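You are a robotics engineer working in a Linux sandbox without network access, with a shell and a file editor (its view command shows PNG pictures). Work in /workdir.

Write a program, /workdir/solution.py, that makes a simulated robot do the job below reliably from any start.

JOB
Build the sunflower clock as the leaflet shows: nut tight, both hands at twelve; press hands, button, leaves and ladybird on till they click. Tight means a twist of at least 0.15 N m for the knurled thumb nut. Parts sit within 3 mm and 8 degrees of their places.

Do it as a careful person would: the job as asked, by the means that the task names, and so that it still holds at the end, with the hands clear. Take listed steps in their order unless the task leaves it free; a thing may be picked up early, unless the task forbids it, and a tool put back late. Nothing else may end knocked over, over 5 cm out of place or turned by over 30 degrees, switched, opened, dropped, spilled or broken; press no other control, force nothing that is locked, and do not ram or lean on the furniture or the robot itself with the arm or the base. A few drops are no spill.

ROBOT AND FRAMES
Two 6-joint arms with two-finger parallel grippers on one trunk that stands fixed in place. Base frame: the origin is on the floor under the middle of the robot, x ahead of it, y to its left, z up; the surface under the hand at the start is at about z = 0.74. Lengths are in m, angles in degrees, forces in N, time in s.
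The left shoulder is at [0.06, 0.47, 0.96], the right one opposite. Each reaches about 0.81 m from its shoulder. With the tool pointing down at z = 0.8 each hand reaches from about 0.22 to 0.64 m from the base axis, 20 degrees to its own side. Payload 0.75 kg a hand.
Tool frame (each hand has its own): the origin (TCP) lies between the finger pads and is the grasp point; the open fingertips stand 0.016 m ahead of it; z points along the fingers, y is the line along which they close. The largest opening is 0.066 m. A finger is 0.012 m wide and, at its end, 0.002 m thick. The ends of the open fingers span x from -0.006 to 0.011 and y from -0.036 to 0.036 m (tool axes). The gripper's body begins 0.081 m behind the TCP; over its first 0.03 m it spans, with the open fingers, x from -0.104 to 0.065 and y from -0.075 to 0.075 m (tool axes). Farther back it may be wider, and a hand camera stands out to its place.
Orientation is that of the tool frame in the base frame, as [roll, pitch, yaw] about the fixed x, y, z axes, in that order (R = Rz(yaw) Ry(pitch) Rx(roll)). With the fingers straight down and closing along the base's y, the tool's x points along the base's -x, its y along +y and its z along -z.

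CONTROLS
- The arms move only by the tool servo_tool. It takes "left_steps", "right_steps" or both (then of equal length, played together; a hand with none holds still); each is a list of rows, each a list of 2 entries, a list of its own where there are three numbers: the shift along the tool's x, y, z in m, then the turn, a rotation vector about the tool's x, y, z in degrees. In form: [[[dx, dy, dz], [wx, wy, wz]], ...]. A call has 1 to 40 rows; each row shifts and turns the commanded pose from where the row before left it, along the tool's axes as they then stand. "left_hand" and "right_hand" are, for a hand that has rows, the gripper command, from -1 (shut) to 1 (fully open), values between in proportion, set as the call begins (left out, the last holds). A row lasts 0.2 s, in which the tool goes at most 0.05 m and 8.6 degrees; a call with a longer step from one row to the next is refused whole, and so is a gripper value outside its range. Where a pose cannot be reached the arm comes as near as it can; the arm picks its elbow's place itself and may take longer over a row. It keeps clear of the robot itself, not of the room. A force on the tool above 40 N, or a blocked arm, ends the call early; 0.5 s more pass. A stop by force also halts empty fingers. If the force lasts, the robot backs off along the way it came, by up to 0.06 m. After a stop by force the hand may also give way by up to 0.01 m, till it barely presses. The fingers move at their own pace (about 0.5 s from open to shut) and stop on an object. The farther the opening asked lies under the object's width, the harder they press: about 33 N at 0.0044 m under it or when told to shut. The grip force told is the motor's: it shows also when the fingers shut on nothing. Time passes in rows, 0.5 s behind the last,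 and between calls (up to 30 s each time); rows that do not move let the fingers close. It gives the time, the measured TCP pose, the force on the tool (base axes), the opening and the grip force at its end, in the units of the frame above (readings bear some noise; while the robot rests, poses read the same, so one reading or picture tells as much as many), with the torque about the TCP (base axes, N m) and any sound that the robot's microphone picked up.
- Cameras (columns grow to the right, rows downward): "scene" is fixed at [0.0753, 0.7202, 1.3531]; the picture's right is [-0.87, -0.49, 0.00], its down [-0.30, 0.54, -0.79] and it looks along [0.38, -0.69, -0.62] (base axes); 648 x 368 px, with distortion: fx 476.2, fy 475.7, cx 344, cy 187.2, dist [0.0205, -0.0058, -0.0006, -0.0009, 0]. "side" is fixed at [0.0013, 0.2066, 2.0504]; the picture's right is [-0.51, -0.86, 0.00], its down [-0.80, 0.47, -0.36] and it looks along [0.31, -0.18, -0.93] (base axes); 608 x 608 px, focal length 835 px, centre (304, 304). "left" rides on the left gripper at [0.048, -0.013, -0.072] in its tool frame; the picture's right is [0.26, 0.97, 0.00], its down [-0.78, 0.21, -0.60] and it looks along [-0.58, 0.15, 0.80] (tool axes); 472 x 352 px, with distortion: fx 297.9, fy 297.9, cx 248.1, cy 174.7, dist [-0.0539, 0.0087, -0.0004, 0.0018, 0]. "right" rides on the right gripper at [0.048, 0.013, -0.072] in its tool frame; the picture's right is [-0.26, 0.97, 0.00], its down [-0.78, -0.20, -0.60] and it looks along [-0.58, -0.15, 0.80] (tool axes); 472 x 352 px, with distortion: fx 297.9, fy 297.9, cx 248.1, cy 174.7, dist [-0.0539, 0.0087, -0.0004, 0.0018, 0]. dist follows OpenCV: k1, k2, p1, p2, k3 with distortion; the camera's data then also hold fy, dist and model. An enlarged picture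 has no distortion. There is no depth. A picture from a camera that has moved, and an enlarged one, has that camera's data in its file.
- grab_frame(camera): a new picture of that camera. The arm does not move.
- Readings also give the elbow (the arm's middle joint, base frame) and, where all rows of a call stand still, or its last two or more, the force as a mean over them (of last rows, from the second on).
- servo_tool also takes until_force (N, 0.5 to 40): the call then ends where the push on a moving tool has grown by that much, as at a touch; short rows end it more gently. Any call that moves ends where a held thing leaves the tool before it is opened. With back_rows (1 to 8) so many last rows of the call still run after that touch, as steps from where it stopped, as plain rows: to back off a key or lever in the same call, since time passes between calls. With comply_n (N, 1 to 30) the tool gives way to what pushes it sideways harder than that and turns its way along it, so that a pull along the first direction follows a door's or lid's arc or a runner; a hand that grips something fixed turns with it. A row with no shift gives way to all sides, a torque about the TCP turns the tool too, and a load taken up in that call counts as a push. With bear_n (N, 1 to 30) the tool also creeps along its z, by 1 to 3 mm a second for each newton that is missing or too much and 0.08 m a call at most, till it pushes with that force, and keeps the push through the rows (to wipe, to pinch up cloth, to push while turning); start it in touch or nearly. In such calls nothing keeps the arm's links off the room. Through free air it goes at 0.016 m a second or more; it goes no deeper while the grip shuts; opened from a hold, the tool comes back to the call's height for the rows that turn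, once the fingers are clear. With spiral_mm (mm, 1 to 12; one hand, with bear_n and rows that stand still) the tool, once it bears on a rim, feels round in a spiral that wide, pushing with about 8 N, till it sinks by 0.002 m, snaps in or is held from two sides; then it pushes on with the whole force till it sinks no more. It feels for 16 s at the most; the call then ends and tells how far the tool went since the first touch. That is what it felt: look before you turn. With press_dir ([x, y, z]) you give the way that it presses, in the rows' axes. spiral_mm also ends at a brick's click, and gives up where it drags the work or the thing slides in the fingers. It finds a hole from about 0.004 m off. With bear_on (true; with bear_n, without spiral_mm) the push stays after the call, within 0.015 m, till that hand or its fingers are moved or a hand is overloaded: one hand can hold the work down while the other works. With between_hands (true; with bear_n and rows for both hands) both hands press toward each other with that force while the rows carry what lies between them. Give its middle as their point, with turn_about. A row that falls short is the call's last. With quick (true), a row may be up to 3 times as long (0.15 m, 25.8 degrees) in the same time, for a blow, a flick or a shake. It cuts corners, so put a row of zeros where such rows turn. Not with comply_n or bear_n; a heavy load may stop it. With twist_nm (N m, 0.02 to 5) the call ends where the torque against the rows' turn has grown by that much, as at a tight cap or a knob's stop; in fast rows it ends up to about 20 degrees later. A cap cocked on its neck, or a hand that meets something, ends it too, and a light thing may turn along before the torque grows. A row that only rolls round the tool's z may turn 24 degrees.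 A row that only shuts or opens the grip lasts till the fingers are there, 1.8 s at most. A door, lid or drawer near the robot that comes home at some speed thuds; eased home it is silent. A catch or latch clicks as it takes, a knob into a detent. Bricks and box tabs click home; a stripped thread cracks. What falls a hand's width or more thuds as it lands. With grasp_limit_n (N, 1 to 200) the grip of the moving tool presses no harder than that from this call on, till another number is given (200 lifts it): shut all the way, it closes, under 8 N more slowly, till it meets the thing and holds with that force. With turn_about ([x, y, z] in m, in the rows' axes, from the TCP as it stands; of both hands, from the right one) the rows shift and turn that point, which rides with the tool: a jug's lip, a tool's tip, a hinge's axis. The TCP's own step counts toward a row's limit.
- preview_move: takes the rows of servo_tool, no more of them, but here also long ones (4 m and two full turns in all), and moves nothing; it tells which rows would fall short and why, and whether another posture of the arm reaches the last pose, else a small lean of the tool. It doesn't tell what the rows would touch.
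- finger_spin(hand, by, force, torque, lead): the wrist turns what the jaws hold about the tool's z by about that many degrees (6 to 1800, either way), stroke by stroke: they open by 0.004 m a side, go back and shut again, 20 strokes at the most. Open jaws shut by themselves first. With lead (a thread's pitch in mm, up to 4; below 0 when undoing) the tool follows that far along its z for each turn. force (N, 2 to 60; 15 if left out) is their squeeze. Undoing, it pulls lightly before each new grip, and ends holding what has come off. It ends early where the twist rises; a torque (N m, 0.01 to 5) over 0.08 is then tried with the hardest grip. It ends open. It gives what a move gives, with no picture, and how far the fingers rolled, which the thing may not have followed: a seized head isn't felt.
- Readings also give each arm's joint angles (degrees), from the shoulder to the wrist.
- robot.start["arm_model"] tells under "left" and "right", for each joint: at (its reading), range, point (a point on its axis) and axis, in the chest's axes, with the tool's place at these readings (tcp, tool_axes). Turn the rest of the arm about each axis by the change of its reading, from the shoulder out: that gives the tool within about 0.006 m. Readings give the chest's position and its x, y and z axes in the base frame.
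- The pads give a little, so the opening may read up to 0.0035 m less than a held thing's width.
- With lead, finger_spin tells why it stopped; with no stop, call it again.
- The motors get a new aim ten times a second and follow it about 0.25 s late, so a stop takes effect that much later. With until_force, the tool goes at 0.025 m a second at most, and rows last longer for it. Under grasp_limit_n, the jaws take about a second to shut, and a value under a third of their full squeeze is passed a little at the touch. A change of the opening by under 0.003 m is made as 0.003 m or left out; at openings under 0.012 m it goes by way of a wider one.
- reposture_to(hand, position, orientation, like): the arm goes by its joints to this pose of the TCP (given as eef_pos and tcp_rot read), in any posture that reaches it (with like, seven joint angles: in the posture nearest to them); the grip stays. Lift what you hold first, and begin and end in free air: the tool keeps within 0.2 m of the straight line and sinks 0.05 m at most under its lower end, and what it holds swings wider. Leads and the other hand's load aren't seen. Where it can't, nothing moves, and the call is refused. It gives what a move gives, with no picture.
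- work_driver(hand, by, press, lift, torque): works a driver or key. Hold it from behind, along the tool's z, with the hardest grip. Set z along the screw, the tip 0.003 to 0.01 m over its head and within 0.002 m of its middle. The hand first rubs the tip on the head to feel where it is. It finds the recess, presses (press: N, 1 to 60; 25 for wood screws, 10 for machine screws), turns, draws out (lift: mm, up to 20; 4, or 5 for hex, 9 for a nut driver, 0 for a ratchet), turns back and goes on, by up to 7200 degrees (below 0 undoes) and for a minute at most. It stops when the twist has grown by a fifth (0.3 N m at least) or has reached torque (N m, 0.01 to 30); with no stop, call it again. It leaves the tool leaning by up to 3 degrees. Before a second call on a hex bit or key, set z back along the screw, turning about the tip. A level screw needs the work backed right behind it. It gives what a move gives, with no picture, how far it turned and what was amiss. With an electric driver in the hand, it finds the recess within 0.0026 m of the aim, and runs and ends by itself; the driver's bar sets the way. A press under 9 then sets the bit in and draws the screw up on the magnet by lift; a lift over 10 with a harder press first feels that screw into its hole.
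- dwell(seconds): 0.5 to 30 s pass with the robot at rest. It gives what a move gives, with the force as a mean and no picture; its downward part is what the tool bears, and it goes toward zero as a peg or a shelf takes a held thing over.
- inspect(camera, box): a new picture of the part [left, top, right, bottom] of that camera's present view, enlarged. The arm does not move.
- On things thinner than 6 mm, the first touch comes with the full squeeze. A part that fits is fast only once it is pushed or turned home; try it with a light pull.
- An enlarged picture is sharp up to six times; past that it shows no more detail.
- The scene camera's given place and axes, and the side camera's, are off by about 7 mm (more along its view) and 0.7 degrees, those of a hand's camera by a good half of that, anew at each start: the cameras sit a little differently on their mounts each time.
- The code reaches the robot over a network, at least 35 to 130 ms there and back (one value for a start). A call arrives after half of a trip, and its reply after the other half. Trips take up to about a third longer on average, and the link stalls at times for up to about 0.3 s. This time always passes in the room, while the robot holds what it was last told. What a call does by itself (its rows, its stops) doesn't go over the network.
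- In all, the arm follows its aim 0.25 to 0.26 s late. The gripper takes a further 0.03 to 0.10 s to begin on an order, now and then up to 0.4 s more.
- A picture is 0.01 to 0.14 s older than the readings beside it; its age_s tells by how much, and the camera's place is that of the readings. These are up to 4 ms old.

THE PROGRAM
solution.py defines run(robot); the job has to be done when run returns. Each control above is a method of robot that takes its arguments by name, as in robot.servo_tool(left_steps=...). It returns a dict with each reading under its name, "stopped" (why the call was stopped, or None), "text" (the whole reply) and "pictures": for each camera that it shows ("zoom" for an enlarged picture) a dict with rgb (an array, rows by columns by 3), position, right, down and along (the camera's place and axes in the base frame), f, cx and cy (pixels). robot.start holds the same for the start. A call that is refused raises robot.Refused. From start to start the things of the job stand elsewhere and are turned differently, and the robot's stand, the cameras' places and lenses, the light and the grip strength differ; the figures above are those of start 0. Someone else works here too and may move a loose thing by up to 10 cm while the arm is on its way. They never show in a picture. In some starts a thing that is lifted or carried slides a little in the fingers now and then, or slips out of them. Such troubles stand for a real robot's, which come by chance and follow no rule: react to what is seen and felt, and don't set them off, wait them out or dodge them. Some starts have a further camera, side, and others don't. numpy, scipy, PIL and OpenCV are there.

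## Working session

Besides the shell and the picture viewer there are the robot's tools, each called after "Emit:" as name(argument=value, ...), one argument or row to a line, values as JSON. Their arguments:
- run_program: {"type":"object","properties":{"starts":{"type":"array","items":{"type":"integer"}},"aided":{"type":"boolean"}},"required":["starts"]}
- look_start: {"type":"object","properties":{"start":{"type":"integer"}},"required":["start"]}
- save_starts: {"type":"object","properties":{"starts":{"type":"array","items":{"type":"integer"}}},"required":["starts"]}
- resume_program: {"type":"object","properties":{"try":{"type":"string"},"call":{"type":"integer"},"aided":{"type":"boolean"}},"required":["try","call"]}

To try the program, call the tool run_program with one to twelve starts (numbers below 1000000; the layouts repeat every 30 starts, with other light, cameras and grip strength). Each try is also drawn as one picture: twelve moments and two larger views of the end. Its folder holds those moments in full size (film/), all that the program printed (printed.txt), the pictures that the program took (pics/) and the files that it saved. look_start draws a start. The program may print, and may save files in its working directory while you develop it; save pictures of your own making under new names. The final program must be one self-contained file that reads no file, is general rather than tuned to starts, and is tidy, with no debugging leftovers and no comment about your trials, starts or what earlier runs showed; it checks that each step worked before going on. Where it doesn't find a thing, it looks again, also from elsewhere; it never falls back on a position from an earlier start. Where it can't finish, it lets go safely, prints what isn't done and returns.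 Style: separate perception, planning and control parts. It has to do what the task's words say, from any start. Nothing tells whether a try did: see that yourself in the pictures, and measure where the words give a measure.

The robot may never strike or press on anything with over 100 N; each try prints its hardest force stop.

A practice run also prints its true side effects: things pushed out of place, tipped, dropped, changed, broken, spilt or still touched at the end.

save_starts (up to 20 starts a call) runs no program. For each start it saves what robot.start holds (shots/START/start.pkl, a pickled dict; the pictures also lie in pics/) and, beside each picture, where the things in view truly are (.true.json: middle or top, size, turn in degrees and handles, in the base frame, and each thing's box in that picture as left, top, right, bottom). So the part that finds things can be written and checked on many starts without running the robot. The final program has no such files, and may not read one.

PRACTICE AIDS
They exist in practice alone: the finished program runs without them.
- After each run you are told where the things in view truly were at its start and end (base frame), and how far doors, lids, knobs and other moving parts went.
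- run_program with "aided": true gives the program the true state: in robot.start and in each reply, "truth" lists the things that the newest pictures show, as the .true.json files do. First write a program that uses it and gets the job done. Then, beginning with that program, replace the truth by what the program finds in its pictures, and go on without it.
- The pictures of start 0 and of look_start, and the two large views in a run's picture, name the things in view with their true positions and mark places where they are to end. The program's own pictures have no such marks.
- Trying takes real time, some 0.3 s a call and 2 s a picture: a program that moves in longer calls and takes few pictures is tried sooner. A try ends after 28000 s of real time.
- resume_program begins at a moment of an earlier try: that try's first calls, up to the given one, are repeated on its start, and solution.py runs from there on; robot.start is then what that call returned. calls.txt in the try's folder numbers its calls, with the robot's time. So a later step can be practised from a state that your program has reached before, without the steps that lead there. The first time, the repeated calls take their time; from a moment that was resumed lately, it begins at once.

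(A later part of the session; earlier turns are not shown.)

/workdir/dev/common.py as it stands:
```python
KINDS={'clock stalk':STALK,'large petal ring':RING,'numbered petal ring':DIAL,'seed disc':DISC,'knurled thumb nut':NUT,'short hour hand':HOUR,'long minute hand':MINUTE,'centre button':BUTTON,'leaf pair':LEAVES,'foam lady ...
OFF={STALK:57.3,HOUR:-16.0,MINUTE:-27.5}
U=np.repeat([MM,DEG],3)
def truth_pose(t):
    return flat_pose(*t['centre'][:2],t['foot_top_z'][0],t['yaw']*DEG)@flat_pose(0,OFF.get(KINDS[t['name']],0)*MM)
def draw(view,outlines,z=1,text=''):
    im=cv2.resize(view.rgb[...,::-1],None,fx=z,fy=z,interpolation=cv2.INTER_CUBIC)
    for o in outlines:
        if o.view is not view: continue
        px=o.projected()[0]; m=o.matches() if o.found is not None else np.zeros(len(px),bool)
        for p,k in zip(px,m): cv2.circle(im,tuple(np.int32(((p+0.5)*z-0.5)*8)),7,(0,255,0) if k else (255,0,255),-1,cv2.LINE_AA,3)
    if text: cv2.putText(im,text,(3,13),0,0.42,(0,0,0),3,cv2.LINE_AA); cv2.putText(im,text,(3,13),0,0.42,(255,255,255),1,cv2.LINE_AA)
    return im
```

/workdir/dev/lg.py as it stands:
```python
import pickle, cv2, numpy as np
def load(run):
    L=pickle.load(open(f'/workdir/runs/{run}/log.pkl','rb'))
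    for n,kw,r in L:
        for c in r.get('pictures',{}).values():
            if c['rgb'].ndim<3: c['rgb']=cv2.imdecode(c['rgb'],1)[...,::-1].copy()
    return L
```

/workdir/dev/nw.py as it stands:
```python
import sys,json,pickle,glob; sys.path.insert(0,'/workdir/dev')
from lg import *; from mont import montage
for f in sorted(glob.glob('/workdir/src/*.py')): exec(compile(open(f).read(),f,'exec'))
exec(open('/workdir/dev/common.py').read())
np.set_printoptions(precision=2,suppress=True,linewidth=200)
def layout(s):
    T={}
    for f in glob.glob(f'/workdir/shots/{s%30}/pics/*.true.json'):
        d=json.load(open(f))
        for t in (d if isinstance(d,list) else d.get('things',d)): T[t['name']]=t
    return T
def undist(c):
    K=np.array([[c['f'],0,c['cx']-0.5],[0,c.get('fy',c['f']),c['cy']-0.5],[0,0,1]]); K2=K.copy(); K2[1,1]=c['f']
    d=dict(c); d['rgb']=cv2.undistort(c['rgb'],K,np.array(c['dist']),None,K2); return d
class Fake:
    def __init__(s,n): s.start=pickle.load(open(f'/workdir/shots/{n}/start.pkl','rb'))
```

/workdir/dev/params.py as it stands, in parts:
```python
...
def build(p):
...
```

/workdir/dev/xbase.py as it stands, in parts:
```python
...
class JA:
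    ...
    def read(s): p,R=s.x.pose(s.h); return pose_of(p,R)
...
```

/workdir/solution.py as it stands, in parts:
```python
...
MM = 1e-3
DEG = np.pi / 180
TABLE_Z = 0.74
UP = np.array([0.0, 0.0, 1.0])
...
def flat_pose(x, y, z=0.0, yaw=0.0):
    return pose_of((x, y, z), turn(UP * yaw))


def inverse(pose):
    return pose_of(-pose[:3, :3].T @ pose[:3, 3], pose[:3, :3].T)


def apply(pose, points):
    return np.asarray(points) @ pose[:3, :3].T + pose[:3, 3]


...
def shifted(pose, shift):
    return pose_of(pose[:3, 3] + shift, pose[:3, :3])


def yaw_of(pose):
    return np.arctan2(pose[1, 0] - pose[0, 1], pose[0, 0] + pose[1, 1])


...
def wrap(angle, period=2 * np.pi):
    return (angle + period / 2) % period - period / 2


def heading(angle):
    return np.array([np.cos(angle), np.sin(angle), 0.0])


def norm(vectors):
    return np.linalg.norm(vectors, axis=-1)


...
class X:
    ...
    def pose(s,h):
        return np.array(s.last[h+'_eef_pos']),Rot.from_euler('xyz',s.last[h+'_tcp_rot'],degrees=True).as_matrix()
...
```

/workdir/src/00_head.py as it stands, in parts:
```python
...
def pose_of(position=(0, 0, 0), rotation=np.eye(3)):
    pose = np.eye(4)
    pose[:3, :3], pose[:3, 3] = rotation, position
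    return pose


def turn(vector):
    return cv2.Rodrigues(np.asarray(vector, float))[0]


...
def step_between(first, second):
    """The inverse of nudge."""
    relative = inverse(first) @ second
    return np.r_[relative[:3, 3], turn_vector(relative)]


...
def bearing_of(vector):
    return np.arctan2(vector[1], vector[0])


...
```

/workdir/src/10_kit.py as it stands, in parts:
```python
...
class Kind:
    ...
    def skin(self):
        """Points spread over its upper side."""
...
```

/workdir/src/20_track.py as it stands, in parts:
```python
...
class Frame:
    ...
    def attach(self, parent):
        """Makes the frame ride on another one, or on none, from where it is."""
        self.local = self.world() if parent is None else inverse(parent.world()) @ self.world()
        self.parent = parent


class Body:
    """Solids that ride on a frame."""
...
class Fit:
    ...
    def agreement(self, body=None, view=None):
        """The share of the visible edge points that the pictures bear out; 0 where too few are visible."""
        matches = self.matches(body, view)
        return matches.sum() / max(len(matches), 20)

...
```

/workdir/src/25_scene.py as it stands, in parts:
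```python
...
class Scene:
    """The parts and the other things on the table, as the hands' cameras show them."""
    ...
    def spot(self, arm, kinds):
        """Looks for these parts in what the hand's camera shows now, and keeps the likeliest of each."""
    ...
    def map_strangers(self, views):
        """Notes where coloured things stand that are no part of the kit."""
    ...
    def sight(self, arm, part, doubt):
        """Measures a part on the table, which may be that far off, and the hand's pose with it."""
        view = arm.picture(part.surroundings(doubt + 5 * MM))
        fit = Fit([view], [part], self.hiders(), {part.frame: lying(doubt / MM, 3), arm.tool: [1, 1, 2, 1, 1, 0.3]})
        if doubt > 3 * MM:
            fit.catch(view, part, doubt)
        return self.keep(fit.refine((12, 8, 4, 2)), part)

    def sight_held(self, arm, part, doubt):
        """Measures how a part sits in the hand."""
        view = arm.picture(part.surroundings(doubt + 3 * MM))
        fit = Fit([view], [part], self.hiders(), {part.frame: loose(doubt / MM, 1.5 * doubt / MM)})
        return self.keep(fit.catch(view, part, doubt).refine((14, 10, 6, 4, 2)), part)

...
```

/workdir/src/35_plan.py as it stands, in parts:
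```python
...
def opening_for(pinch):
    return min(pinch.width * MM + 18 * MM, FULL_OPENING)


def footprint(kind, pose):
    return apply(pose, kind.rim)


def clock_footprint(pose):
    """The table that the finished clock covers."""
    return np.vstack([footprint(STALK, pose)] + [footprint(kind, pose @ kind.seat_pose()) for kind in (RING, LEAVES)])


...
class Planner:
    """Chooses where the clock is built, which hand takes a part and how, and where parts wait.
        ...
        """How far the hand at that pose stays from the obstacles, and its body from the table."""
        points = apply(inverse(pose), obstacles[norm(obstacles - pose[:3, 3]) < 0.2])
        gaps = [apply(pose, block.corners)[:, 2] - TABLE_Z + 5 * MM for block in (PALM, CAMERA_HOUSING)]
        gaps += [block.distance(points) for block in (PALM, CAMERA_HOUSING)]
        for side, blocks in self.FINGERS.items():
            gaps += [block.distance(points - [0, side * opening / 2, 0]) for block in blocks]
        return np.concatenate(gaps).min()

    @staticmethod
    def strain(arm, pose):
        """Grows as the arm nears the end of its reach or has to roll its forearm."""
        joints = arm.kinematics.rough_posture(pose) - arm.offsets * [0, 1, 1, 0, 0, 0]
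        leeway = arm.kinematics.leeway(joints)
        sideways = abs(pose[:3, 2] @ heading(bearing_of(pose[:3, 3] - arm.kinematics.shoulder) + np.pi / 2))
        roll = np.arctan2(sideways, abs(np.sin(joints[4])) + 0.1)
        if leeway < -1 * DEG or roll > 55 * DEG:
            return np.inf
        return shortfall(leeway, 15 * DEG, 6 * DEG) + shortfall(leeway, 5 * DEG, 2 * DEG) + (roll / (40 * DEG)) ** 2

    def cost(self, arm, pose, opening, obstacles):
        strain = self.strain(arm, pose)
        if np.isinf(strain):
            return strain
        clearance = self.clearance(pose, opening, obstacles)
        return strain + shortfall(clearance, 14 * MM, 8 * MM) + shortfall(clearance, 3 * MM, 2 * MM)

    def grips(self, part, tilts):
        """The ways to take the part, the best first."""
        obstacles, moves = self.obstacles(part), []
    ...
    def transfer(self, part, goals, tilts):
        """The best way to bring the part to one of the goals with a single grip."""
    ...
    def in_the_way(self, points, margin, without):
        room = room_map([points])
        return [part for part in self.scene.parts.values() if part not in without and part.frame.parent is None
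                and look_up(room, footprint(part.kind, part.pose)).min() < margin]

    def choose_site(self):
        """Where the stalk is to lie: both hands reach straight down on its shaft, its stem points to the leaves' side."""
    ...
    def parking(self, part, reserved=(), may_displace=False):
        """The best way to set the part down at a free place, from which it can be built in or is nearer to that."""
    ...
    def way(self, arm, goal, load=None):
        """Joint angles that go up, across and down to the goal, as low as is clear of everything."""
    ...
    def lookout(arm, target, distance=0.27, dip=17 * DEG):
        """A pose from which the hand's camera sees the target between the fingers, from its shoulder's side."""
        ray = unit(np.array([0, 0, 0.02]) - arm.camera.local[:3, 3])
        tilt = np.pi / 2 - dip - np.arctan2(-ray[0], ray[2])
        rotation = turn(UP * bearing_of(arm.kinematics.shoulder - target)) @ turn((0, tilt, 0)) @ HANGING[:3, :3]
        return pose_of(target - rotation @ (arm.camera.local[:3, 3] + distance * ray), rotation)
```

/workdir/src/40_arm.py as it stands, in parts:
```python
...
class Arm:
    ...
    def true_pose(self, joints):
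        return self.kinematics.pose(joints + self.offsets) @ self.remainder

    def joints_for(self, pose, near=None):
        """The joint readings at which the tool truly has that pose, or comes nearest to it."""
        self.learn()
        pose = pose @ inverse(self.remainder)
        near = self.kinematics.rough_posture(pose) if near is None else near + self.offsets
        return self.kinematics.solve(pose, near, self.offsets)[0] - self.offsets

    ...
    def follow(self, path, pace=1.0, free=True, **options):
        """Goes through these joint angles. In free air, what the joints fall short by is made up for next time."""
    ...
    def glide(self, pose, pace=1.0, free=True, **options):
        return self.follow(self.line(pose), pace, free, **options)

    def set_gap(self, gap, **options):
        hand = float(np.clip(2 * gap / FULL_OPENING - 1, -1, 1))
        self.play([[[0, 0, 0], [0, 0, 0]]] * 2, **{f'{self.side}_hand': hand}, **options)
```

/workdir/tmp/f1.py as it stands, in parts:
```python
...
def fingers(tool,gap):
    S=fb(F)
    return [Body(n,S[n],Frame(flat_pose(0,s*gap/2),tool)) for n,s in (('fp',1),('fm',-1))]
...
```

```bash
cd /workdir; cat > tmp/q1.py <<'E'
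exec(open('/workdir/dev/nw.py').read())
print(sorted({(t['foot_top_z'][0]) for s in range(30) for t in layout(s).values()}))
for n in KINDS: print(n,[int(np.sign(layout(s)[n]['centre'][1])) if n in layout(s) else 0 for s in range(30)].count(1), np.ptp([layout(s)[n]['centre'][:2] for s in range(30) if n in layout(s)],axis=0),np.min([layout(s)[n]['centre'][:2] for s in range(30) if n in layout(s)],axis=0))
r=Fake(0); arms=[Arm(r,h) for h in ('left','right')]
print(np.degrees(arms[0].kinematics.limits))
for a in arms:
    s=np.sign(a.kinematics.shoulder[1])
    for d,dip in ((0.27,17),(0.24,17),(0.22,20),(0.3,15)):
        T=Planner.lookout(a,np.array([0.3,0,0.82]),d,dip*DEG); q=a.joints_for(T); print(d,T[:3,3],np.degrees(q),step_between(T,a.true_pose(q))/U)
    for p in ((0.30,0.5,1.05),(0.22,0.3,1.03),(0.22,0.1,1.03),(0.4,0.28,1.03),(0.38,0.12,1.03)):
        T=pose_of(np.array(p)*[1,s,1],turn(UP*np.pi)@turn((0,-10*DEG,0))@HANGING[:3,:3]); q=a.joints_for(T); print(p,np.degrees(q),step_between(T,a.true_pose(q))/U)
print(r.start['text'][:1500])
E
python3 tmp/q1.py; cat runs/010_start0/calls.txt | head -8; cat runs/010_start0/printed.txt | tail -20
```

```text
[0.74, 0.745]
clock stalk 24 [0.21 0.31] [ 0.33 -0.09]
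large petal ring 30 [0.24 0.29] [0.38 0.11]
numbered petal ring 1 [0.22 0.34] [ 0.41 -0.32]
seed disc 25 [0.4  0.46] [ 0.24 -0.12]
knurled thumb nut 7 [0.35 0.26] [ 0.25 -0.19]
short hour hand 0 [0.28 0.23] [ 0.2  -0.23]
long minute hand 0 [0.23 0.3 ] [ 0.25 -0.33]
centre button 13 [0.39 0.37] [ 0.23 -0.14]
leaf pair 30 [0.18 0.31] [0.23 0.14]
foam ladybird 28 [0.4  0.58] [ 0.26 -0.12]
[[-175. -104.    2. -175. -105. -175.]
 [ 175.   70.  178.  175.  126.  175.]]
0.27 [0.2  0.14 0.88] [ 68.33  -4.05 147.52  24.11  -9.38 -20.07] [ 0.  0.  0.  0. -0. -0.]
0.24 [0.22 0.12 0.87] [ 66.84   2.06 142.36  16.16  -9.97 -13.22] [ 0.  0.  0.  0. -0. -0.]
0.22 [0.23 0.1  0.87] [ 65.83   4.78 136.1   30.37  -3.63 -28.23] [ 0.05  0.07  0.04  0.1  -0.06 -0.  ]
0.3 [0.19 0.17 0.88] [ 70.55  -9.18 154.46  24.66 -13.45 -18.93] [ 0.    0.    0.    0.01 -0.   -0.  ]
(0.3, 0.5, 1.05) [ -6.22 -15.54 109.01  -1.09  96.51  -6.3 ] [ 0.  0. -0.  0.  0.  0.]
(0.22, 0.3, 1.03) [ 41.12 -18.59 115.58   6.58  90.6   40.7 ] [ 0.  0. -0. -0.  0. -0.]
(0.22, 0.1, 1.03) [62.24 11.58 81.31  8.88 91.81 62.11] [ 0.  0. -0. -0.  0. -0.]
(0.4, 0.28, 1.03) [26.89 11.99 80.73  4.55 96.23 26.98] [-0. -0. -0. -0.  0. -0.]
(0.38, 0.12, 1.03) [ 44.61  29.75  53.36   7.25 103.97  45.88] [-0.   -0.   -0.01 -0.    0.   -0.  ]
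0.27 [ 0.2  -0.14  0.88] [ 68.56  -4.11 147.42  25.83  -9.13 -21.62] [ 0. -0.  0. -0. -0.  0.]
0.24 [ 0.22 -0.12  0.87] [ 67.     1.99 142.27  17.31  -9.68 -14.25] [ 0.   -0.    0.   -0.01 -0.    0.  ]
0.22 [ 0.23 -0.1   0.87] [ 65.92   4.73 136.03  32.75  -3.43 -30.54] [ 0.08 -0.09  0.05 -0.14 -0.09  0.  ]
0.3 [ 0.19 -0.17  0.88] [ 70.86  -9.25 154.35  26.18 -13.2  -20.21] [ 0.   -0.01  0.   -0.01 -0.    0.  ]
(0.3, 0.5, 1.05) [ -6.22 -15.53 109.02  -1.08  96.5   -6.3 ] [ 0. -0. -0. -0. -0. -0.]
(0.22, 0.3, 1.03) [ 41.11 -18.58 115.59   6.59  90.59  40.68] [ 0. -0. -0.  0.  0.  0.]
(0.22, 0.1, 1.03) [62.23 11.59 81.31  8.89 91.81 62.09] [ 0. -0. -0.  0.  0.  0.]
(0.4, 0.28, 1.03) [26.88 12.   80.73  4.55 96.23 26.97] [-0.  0. -0.  0.  0.  0.]
(0.38, 0.12, 1.03) [ 44.61  29.77  53.35   7.26 103.97  45.87] [-0.    0.   -0.01  0.    0.    0.  ]
clock: 0.0
left_eef_pos: [0.3273, 0.1327, 1.0135]
left_tcp_rot: [179.3, -0.6, 179.8]
left_contact_force: [0.4, 0.2, 0.5]
left_moment: [-0.01, 0.02, -0.03]
left_finger_gap: 0.066
left_gripper_force: 0.1
left_joint angles: [51.6, 14.9, 0.0, 79.3, 0.1, 86.8, 51.3]
left_elbow: [0.1438, 0.3649, 1.2349]
right_eef_pos: [0.332, -0.117, 1.0022]
right_tcp_rot: [-179.4, -0.7, -179.8]
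right_contact_force: [1.1, 0.0, 0.0]
right_moment: [0.02, 0.0, 0.04]
right_finger_gap: 0.066
right_gripper_force: 0.0
right_joint angles: [52.3, 18.1, 0.0, 76.6, 0.2, 86.2, 52.0]
right_elbow: [0.1519, -0.3511, 1.2272]
chest position: [-0.0001, -0.0, 0.9599]
chest axes: [[1.0, 0.0, 0.0], [0.0, 1.0, 0.0], [0.0, 0.0, 1.0]]
1 2.4 s servo_tool
2 4.6 s servo_tool
3 4.8 s preview_move
4 6.6 s servo_tool
5 10.2 s dwell
6 12.0 s servo_tool
7 13.9 s servo_tool
8 15.7 s servo_tool
every row is in reach
up [-1.25309693e-06 -7.58262346e-01 -2.47535304e+00  1.31186136e-04
  3.23361903e+00 -8.12322194e-05]
B1 mean [-2.35  0.18 -5.91] sd [0.9  1.27 0.91] q [-0.01 -0.01 -1.12 -0.02  0.71  0.34] [0.14 0.27 0.49 0.13 0.31 0.13] creep [0.1 0.4 1.2]
B4 mean [-1.81 -1.15 -5.92] sd [0.63 0.49 0.81] q [ 0.12 -0.29 -0.62 -0.    0.34  0.37] [0.07 0.21 0.36 0.1  0.24 0.15] creep [0.5 0.6 3.1]
C1 mean [0.47 0.59 2.35] sd [0.73 0.79 1.34] q [ 0.02  0.45 -0.37 -0.23  0.44  0.16] [0.09 0.15 0.28 0.05 0.18 0.13] creep [0.1 0.5 0.3]
C2 mean [0.57 0.11 3.27] sd [0.85 0.53 2.26] q [ 0.11  0.67 -0.59 -0.32  0.66  0.04] [0.07 0.21 0.31 0.11 0.23 0.12] creep [0.2 0.4 0.8]
C3 mean [-0.06 -0.83  3.7 ] sd [1.01 0.63 1.59] q [ 0.21  0.88 -0.91 -0.34  0.8  -0.08] [0.06 0.19 0.39 0.07 0.23 0.19] creep [0.1 0.2 0.7]
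```

```bash
cd /workdir; python3 - <<'E'
import re
p='src/35_plan.py'; s=open(p).read()
i=s.index("    @staticmethod\n    def lookout")
s=s[:i]+'''    @staticmethod
    def lookout(arm, target, distance=0.29, dip=20 * DEG, tilt=20 * DEG):
        """A pose on the shoulder's side of the target from which the camera sees it between the open fingers."""
        toward = heading(bearing_of(arm.kinematics.shoulder - target))
        rotation = turn(UP * bearing_of(toward)) @ turn((0, tilt, 0)) @ HANGING[:3, :3]
        camera = target + distance * (np.cos(dip) * toward + np.sin(dip) * UP)
        return pose_of(camera - rotation[:, 0] * arm.camera.local[0, 3] - rotation[:, 2] * arm.camera.local[2, 3], rotation)

    @staticmethod
    def viewpoint(arm, x, y, z, tilt=-10 * DEG):
        """A pose that faces ahead, with y counted toward the arm's own side."""
        return pose_of((x, y * np.sign(arm.kinematics.shoulder[1]), z), turn(UP * np.pi) @ turn((0, tilt, 0)) @ HANGING[:3, :3])
'''
open(p,'w').write(s)
E
cat > src/50_job.py <<'E'


# =============================================================================
# Control: the job
# =============================================================================

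class Setback(Exception):
    """A step has not worked; the text says how."""


class Job:
    REST = (0.30, 0.50, 1.05)
    VIEWPOINTS = ([(0.38, 0.12), (0.22, 0.10), (0.22, 0.30), (0.40, 0.28)],
                  [(0.30, 0.20), (0.42, 0.05), (0.30, 0.02), (0.20, 0.02), (0.30, 0.38)])

    def __init__(self, robot):
        self.robot = robot
        self.arms = [Arm(robot, side) for side in ('left', 'right')]
        self.scene = Scene(self.arms)
        self.planner = None

    def other(self, arm):
        return self.arms[arm is self.arms[0]]

    @property
    def stalk(self):
        return self.scene.parts[STALK]

    # -- looking ------------------------------------------------------------------------------------------------------

    def calibrate(self, arm):
        for gap, slack in ((FULL_OPENING, 4), (25 * MM, 1), (FULL_OPENING, None)):
            arm.set_gap(gap)
            if slack:
                self.scene.calibrate(arm, slack)

    def survey(self):
        views = []
        for arm in self.arms:
            self.calibrate(arm)
        self.arms[1].glide(Planner.viewpoint(self.arms[1], *self.REST))
        for viewpoints in self.VIEWPOINTS:
            for arm in self.arms:
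                for x, y in viewpoints:
                    arm.glide(Planner.viewpoint(arm, x, y, 1.03))
                    views.append(self.scene.spot(arm, sorted(KIT, key=lambda kind: -len(kind.skin) * kind.skin[:, :2].std())))
                arm.glide(Planner.viewpoint(arm, *self.REST))
            if all(kind in self.scene.parts and self.scene.parts[kind].certainty > 0.7 for kind in KIT):
                break
        self.scene.map_strangers(views)
        self.planner = Planner(self.scene)

    # -- moving -------------------------------------------------------------------------------------------------------

    def travel(self, arm, goal, load=None):
        arm.follow(self.planner.way(arm, goal, load))

    def rest(self, arm):
        goal = Planner.viewpoint(arm, *self.REST)
        if norm(arm.pose[:3, 3] - goal[:3, 3]) > 0.05:
            self.travel(arm, goal)

    def pick(self, part, move):
        arm = move.arm
        self.rest(self.other(arm))
        self.travel(arm, shifted(part.pose @ move.hold, 0.07 * UP))
        arm.set_gap(opening_for(move.pinch))
        if not self.scene.sight(arm, part, 15 * MM):
            raise Setback('not seen')
        for height, doubt in ((22 * MM, 4 * MM), (4 * MM, 3 * MM)):
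            arm.glide(shifted(part.pose @ move.hold, height * UP))
            self.scene.sight(arm, part, doubt)
        for _ in range(4):
            arm.glide(part.pose @ move.hold)
            self.scene.sight(arm, part, 2 * MM)
            error = apply(inverse(part.pose @ move.hold) @ arm.pose, FINGERTIPS) - FINGERTIPS
            note('grip error', error / MM)
            if norm(error / [1.2, 1.5, 1.2]) < MM:
                break
        arm.set_gap(0)
        note('gap', arm.gap / MM, move.pinch.width)
        self.scene.sight(arm, part, 3 * MM)
        part.frame.attach(arm.tool)
        note('hold', step_between(inverse(move.hold), part.frame.local) / U)
        arm.glide(shifted(arm.pose, 0.03 * UP))
        self.scene.sight_held(arm, part, 2 * MM)
        note('hold', step_between(inverse(move.hold), part.frame.local) / U)

    def put(self, part, move):
        arm = move.arm
        self.travel(arm, shifted(move.goal @ inverse(part.frame.local), 0.02 * UP), part)
        self.scene.sight_held(arm, part, 2 * MM)
        note('hold', step_between(inverse(move.hold), part.frame.local) / U)
        arm.glide(shifted(move.goal @ inverse(part.frame.local), -0.004 * UP), free=False)
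        arm.set_gap(opening_for(move.pinch))
        part.frame.attach(None)
        part.frame.local = flat_pose(*part.pose[:2, 3], TABLE_Z, yaw_of(part.pose))
        arm.glide(shifted(arm.pose, 0.05 * UP))
        self.scene.sight(arm, part, 6 * MM)
        note('put', step_between(move.goal, part.pose) / U)

    def shift(self, part, move):
        self.pick(part, move)
        self.put(part, move)

    def relay(self, part):
        planner = self.planner
        move = planner.parking(part, may_displace=part.radius > 0.05)
        covered = footprint(part.kind, move.goal)
        for blocker in planner.in_the_way(covered, 8 * MM, [part]):
            self.shift(blocker, planner.parking(blocker, [covered]))
        self.shift(part, move)

    def place_stalk(self):
        planner, stalk = self.planner, self.stalk
        planner.choose_site()
        stays = planner.site is stalk.pose
        for blocker in planner.in_the_way(clock_footprint(planner.site), planner.CLOCK_MARGIN, [stalk]):
            self.relay(blocker)
        for _ in range(0 if stays else 3):
            move = planner.transfer(stalk, [planner.site], (0, 15, 25, 33))
            if move and move.cost < 14:
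                self.shift(stalk, move)
                break
            self.relay(stalk)
        planner.site = stalk.pose

    def run(self):
        self.survey()
        self.place_stalk()


def run(robot):
    Job(robot).run()
E
cat > dev/hook.py <<'E'


# ---- development hook ----
import os, pickle, time, sys, traceback
np.set_printoptions(precision=2, suppress=True, linewidth=220)
class Dev:
    calls = 0; truth = {}; log = None; images = 0; job = None; overlays = True; raw = False
def note(*words):
    print(f'[{Dev.calls}]', *[f'{w:.2f}' if isinstance(w, float) else w for w in words], file=Dev.log, flush=True)
class Spy:
    def __init__(self, robot):
        self.robot = robot; self.start = robot.start; self.Refused = robot.Refused; self.absorb(robot.start)
    def absorb(self, r):
        for t in r.get('truth') or []: Dev.truth[t['name']] = dict(t, call=Dev.calls)
    def __getattr__(self, name):
        def call(**kw):
            Dev.calls += 1
            r = getattr(self.robot, name)(**kw); self.absorb(r)
            if name not in ('inspect', 'grab_frame'):
                side = kw.get('hand') or ('left' if 'left_steps' in kw else 'right')
                opts = {k: (round(v, 2) if isinstance(v, float) else v) for k, v in kw.items() if 'steps' not in k}
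                extra = [l for l in r['text'].split('\n') if not l.startswith(('left_', 'right_', 'clock', 'chest'))]
                note('  .', name[:6], side[0], len(kw.get(side + '_steps', [])), opts or '', 't', r.get('clock'), 'F', r.get(side + '_contact_force'),
                     r.get(side + '_mean force', ''), 'M', r.get(side + '_moment'), 'gap', r.get(side + '_finger_gap') * 1e3, 'STOP ' + r['stopped'] if r['stopped'] else '', ' | '.join(extra))
            return r
        return call
def _overlay(fit, label):
    ims = []
    for view in fit.views:
        im = draw(view, fit.outlines, 1, f'{Dev.calls} {label} ' + ' '.join(f'{fit.agreement(b, view):.2f}' for b in fit.tracked))
        ims.append(im)
    Dev.images += 1
    if Dev.overlays: cv2.imwrite(f'ov/{Dev.calls:04d}_{Dev.images:04d}_{label}.jpg', np.hstack(ims), [1, 88])
_refine = Fit.refine
def _spy_refine(self, reaches=(10, 6, 3, 2)):
    _refine(self, reaches)
    if reaches[-1] <= 2:
        names = '+'.join(b.kind.name.split()[0] if hasattr(b, 'kind') else 'f' for b in self.tracked[:2])
        _overlay(self, sys._getframe(1).f_code.co_name + '_' + names)
    return self
Fit.refine = _spy_refine
def _traced(cls, name):
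    f = getattr(cls, name)
    def g(self, *a, **k):
        words = [x.kind.name if isinstance(x, Part) else x.name if isinstance(x, Kind) else x.side if isinstance(x, Arm) else
                 f'{x.arm.side} tilt {np.arccos(-x.hold[2, 2]) / DEG:.0f} cost {x.cost:.1f}' if isinstance(x, Move) else '' for x in a]
        note('>>', name, *words)
        try: return f(self, *a, **k)
        except Setback as e:
            note('!! setback', name, e); raise
    setattr(cls, name, g)
def compare(job):
    for name, t in Dev.truth.items():
        if name in KINDS:
            p = job.scene.parts.get(KINDS[name])
            if p is None: note('   missing', name); continue
            d = step_between(truth_pose(t), p.pose) / U; per = p.kind.period
            note('   ', name, f'cert {p.certainty:.2f}', (p.pose[:3, 3] - truth_pose(t)[:3, 3]) / MM, f'{wrap(d[5], per) if per else 0:.1f}', 'at', t['call'])
def checkpoint(job, name):
    robot = job.robot
    for o in (job, *job.arms): o.robot = None
    class P(pickle.Pickler):
        def persistent_id(self, o):
            if isinstance(o, Kind): return ('kind', KIT.index(o))
            if isinstance(o, type) and o.__name__ in globals() and globals()[o.__name__] is o and o.__module__ == Job.__module__: return ('class', o.__name__)
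        def reducer_override(self, o):
            if type(o).__module__ == Job.__module__ and not isinstance(o, type) and not callable(o): return (object.__new__, (type(o),), o.__dict__)
            return NotImplemented
    try:
        with open(f'state_{Dev.calls:04d}_{name}.pkl', 'wb') as f: P(f).dump(job)
    except Exception as e: note('no checkpoint', repr(e))
    for o in (job, *job.arms): o.robot = robot
def restore(path, robot):
    class Q(pickle.Unpickler):
        def persistent_load(self, k): return KIT[k[1]] if k[0] == 'kind' else globals()[k[1]]
    job = Q(open(path, 'rb')).load(); Dev.calls = int(os.path.basename(path).split('_')[1])
    for o in (job, *job.arms): o.robot = robot
    for p in job.scene.parts.values(): Body.__init__(p, p.kind.solids, p.frame)
    return job
def run(robot):
    os.makedirs('ov', exist_ok=True); Dev.log = open('log.txt', 'w'); t0 = time.time()
    for cls in [c for c in globals().values() if isinstance(c, type) and c.__name__ in ('Job', 'Handler', 'Fitter')]:
        for name in ('survey', 'pick', 'put', 'relay', 'place_stalk', 'mount', 'rest', 'build_in', 'tighten', 'press', 'refind', 'inspect_clock'):
            if name in cls.__dict__: _traced(cls, name)
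    try: experiment(Spy(robot))
    except Exception:
        note(traceback.format_exc()); print(traceback.format_exc()[-600:])
    print('calls', Dev.calls, 'real', round(time.time() - t0), 'cpu', round(time.process_time()))
E
cat > dev/build.sh <<'E'
#!/bin/bash
# usage: dev/build.sh [experiment.py]
cd /workdir
if [ -z "$1" ]; then cat src/*.py > solution.py; else cat src/*.py dev/common.py dev/hook.py "$1" > solution.py; fi
python3 -m py_compile solution.py && wc -l solution.py
E
chmod +x dev/build.sh
cat > dev/x1.py <<'E'
def experiment(robot):
    job = Job(robot); job.survey(); compare(job); checkpoint(job,'survey')
    job.place_stalk(); compare(job); checkpoint(job,'stalk')
E
dev/build.sh dev/x1.py
```

```text
1628 solution.py
```

Emit:
run_program(
  starts=[0,3,8],
  aided=true,
)

```text
start 0: the program ran to its end; ended at 138 s after 205 calls; force stops 0; side effects: none; picture: runs/011_start0/film.png
truly, at the start (base frame, m): clock stalk middle [0.336, 0.065, 0.787], turned -93.0 degrees; large petal ring middle [0.523, 0.279, 0.745], turned -100.0 degrees; numbered petal ring middle [0.485, -0.177, 0.745], turned 172.0 degrees; seed disc middle [0.336, 0.168, 0.746], turned -102.0 degrees; knurled thumb nut middle [0.376, -0.042, 0.745], turned 170.0 degrees; short hour hand middle [0.286, -0.139, 0.745], turned 30.0 degrees; long minute hand middle [0.371, -0.207, 0.745], turned -9.0 degrees; centre button middle [0.248, -0.061, 0.747], turned 34.0 degrees; leaf pair middle [0.318, 0.29, 0.746], turned -66.0 degrees; foam ladybird middle [0.263, 0.183, 0.749], turned -142.0 degrees; spire middle [0.282, 0.435, 0.758], turned -90.0 degrees
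truly, at the end (base frame, m): clock stalk middle [0.336, 0.065, 0.787], turned -93.0 degrees; large petal ring middle [0.523, 0.279, 0.745], turned -100.0 degrees; numbered petal ring middle [0.485, -0.177, 0.745], turned 172.0 degrees; seed disc middle [0.379, 0.183, 0.746], turned -99.0 degrees; knurled thumb nut middle [0.376, -0.042, 0.745], turned 170.0 degrees; short hour hand middle [0.286, -0.139, 0.745], turned 30.0 degrees; long minute hand middle [0.371, -0.207, 0.745], turned -9.0 degrees; centre button middle [0.248, -0.061, 0.747], turned 34.0 degrees; leaf pair middle [0.318, 0.29, 0.746], turned -66.0 degrees; foam ladybird middle [0.263, 0.183, 0.749], turned -142.0 degrees; onion dome middle [0.332, 0.505, 0.77], turned -90.0 degrees; spire middle [0.282, 0.435, 0.758], turned -90.0 degrees; pavilion roof middle [0.482, 0.495, 0.763], turned -86.0 degrees; leaflet middle [0.747, -0.008, 0.873], turned -90.0 degrees
^^^^^
  File "solution.py", line 1509, in place_stalk
    self.relay(blocker)
    ~~~~~~~~~~^^^^^^^^^
  File "solution.py", line 1585, in g
    try: return f(self, *a, **k)
                ~^^^^^^^^^^^^^^^
  File "solution.py", line 1502, in relay
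    self.shift(part, move)
    ~~~~~~~~~~^^^^^^^^^^^^
  File "solution.py", line 1493, in shift
    self.pick(part, move)
    ~~~~~~~~~^^^^^^^^^^^^
  File "solution.py", line 1585, in g
    try: return f(self, *a, **k)
                ~^^^^^^^^^^^^^^^
  File "solution.py", line 1459, in pick
    raise Setback('not seen')
<run_path>.Setback: not seen

calls 205 real 147 cpu 20

start 3: the program ran to its end; ended at 144 s after 213 calls; force stops 0; side effects: none; picture: runs/011_start3/film.png
truly, at the start (base frame, m): clock stalk middle [0.373, 0.063, 0.787], turned -95.0 degrees; large petal ring middle [0.411, 0.26, 0.745], turned 81.0 degrees; numbered petal ring middle [0.491, -0.115, 0.745], turned 167.0 degrees; seed disc middle [0.554, 0.093, 0.746], turned 77.0 degrees; knurled thumb nut middle [0.347, -0.049, 0.745], turned -138.0 degrees; short hour hand middle [0.303, -0.127, 0.745], turned -10.0 degrees; long minute hand middle [0.291, -0.206, 0.745], turned 133.0 degrees; centre button middle [0.285, -0.028, 0.747], turned 41.0 degrees; leaf pair middle [0.238, 0.227, 0.746], turned -108.0 degrees; foam ladybird middle [0.302, 0.392, 0.749], turned 83.0 degrees; spire middle [0.282, 0.435, 0.758], turned -90.0 degrees
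truly, at the end (base frame, m): clock stalk middle [0.315, 0.057, 0.787], turned 180.0 degrees; large petal ring middle [0.411, 0.26, 0.745], turned 81.0 degrees; numbered petal ring middle [0.491, -0.115, 0.745], turned 167.0 degrees; seed disc middle [0.554, 0.093, 0.746], turned 77.0 degrees; knurled thumb nut middle [0.37, -0.095, 0.745], turned -145.0 degrees; short hour hand middle [0.303, -0.127, 0.745], turned -10.0 degrees; long minute hand middle [0.291, -0.206, 0.745], turned 133.0 degrees; centre button middle [0.262, -0.091, 0.747], turned 39.0 degrees; leaf pair middle [0.238, 0.227, 0.746], turned -108.0 degrees; foam ladybird middle [0.302, 0.392, 0.749], turned 83.0 degrees; lotus petal middle [0.458, -0.599, 0.788], turned -90.0 degrees; lotus petal middle [0.458, -0.675, 0.788], turned -90.0 degrees; spire middle [0.282, 0.435, 0.758], turned -90.0 degrees; lotus petal middle [0.458, -0.751, 0.788], turned -90.0 degrees; lotus petal middle [0.578, -0.633, 0.788], turned -90.0 degrees; petal rack middle [0.497, -0.675, 0.753], turned -90.0 degrees
calls 213 real 151 cpu 19

start 8: the program ran to its end; ended at 152 s after 250 calls; force stops 0; side effects: none; picture: runs/011_start8/film.png
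truly, at the start (base frame, m): clock stalk middle [0.333, 0.072, 0.787], turned 96.0 degrees; large petal ring middle [0.53, 0.242, 0.745], turned -72.0 degrees; numbered petal ring middle [0.531, -0.153, 0.745], turned -174.0 degrees; seed disc middle [0.517, 0.086, 0.746], turned 32.0 degrees; knurled thumb nut middle [0.303, -0.045, 0.745], turned 1.0 degrees; short hour hand middle [0.352, -0.06, 0.745], turned -163.0 degrees; long minute hand middle [0.373, -0.17, 0.745], turned 132.0 degrees; centre button middle [0.614, 0.006, 0.747], turned 47.0 degrees; leaf pair middle [0.298, 0.291, 0.746], turned -29.0 degrees; foam ladybird middle [0.509, -0.027, 0.749], turned -62.0 degrees; spire middle [0.282, 0.435, 0.758], turned -90.0 degrees; onion dome middle [0.332, 0.505, 0.77], turned -90.0 degrees
truly, at the end (base frame, m): clock stalk middle [0.31, 0.062, 0.787], turned 180.0 degrees; large petal ring middle [0.53, 0.242, 0.745], turned -72.0 degrees; numbered petal ring middle [0.531, -0.153, 0.745], turned -174.0 degrees; seed disc middle [0.517, 0.086, 0.746], turned 32.0 degrees; knurled thumb nut middle [0.326, -0.113, 0.745], turned -5.0 degrees; short hour hand middle [0.419, -0.072, 0.745], turned -144.0 degrees; long minute hand middle [0.373, -0.17, 0.745], turned 132.0 degrees; centre button middle [0.614, 0.006, 0.747], turned 47.0 degrees; leaf pair middle [0.298, 0.291, 0.746], turned -29.0 degrees; foam ladybird middle [0.509, -0.027, 0.749], turned -62.0 degrees; lotus petal middle [0.458, -0.599, 0.788], turned -90.0 degrees; lotus petal middle [0.458, -0.675, 0.788], turned -90.0 degrees; spire middle [0.282, 0.435, 0.758], turned -90.0 degrees; lotus petal middle [0.458, -0.751, 0.788], turned -90.0 degrees; lotus petal middle [0.578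, -0.633, 0.788], turned -90.0 degrees; petal rack middle [0.497, -0.675, 0.753], turned -90.0 degrees
calls 250 real 175 cpu 22
```

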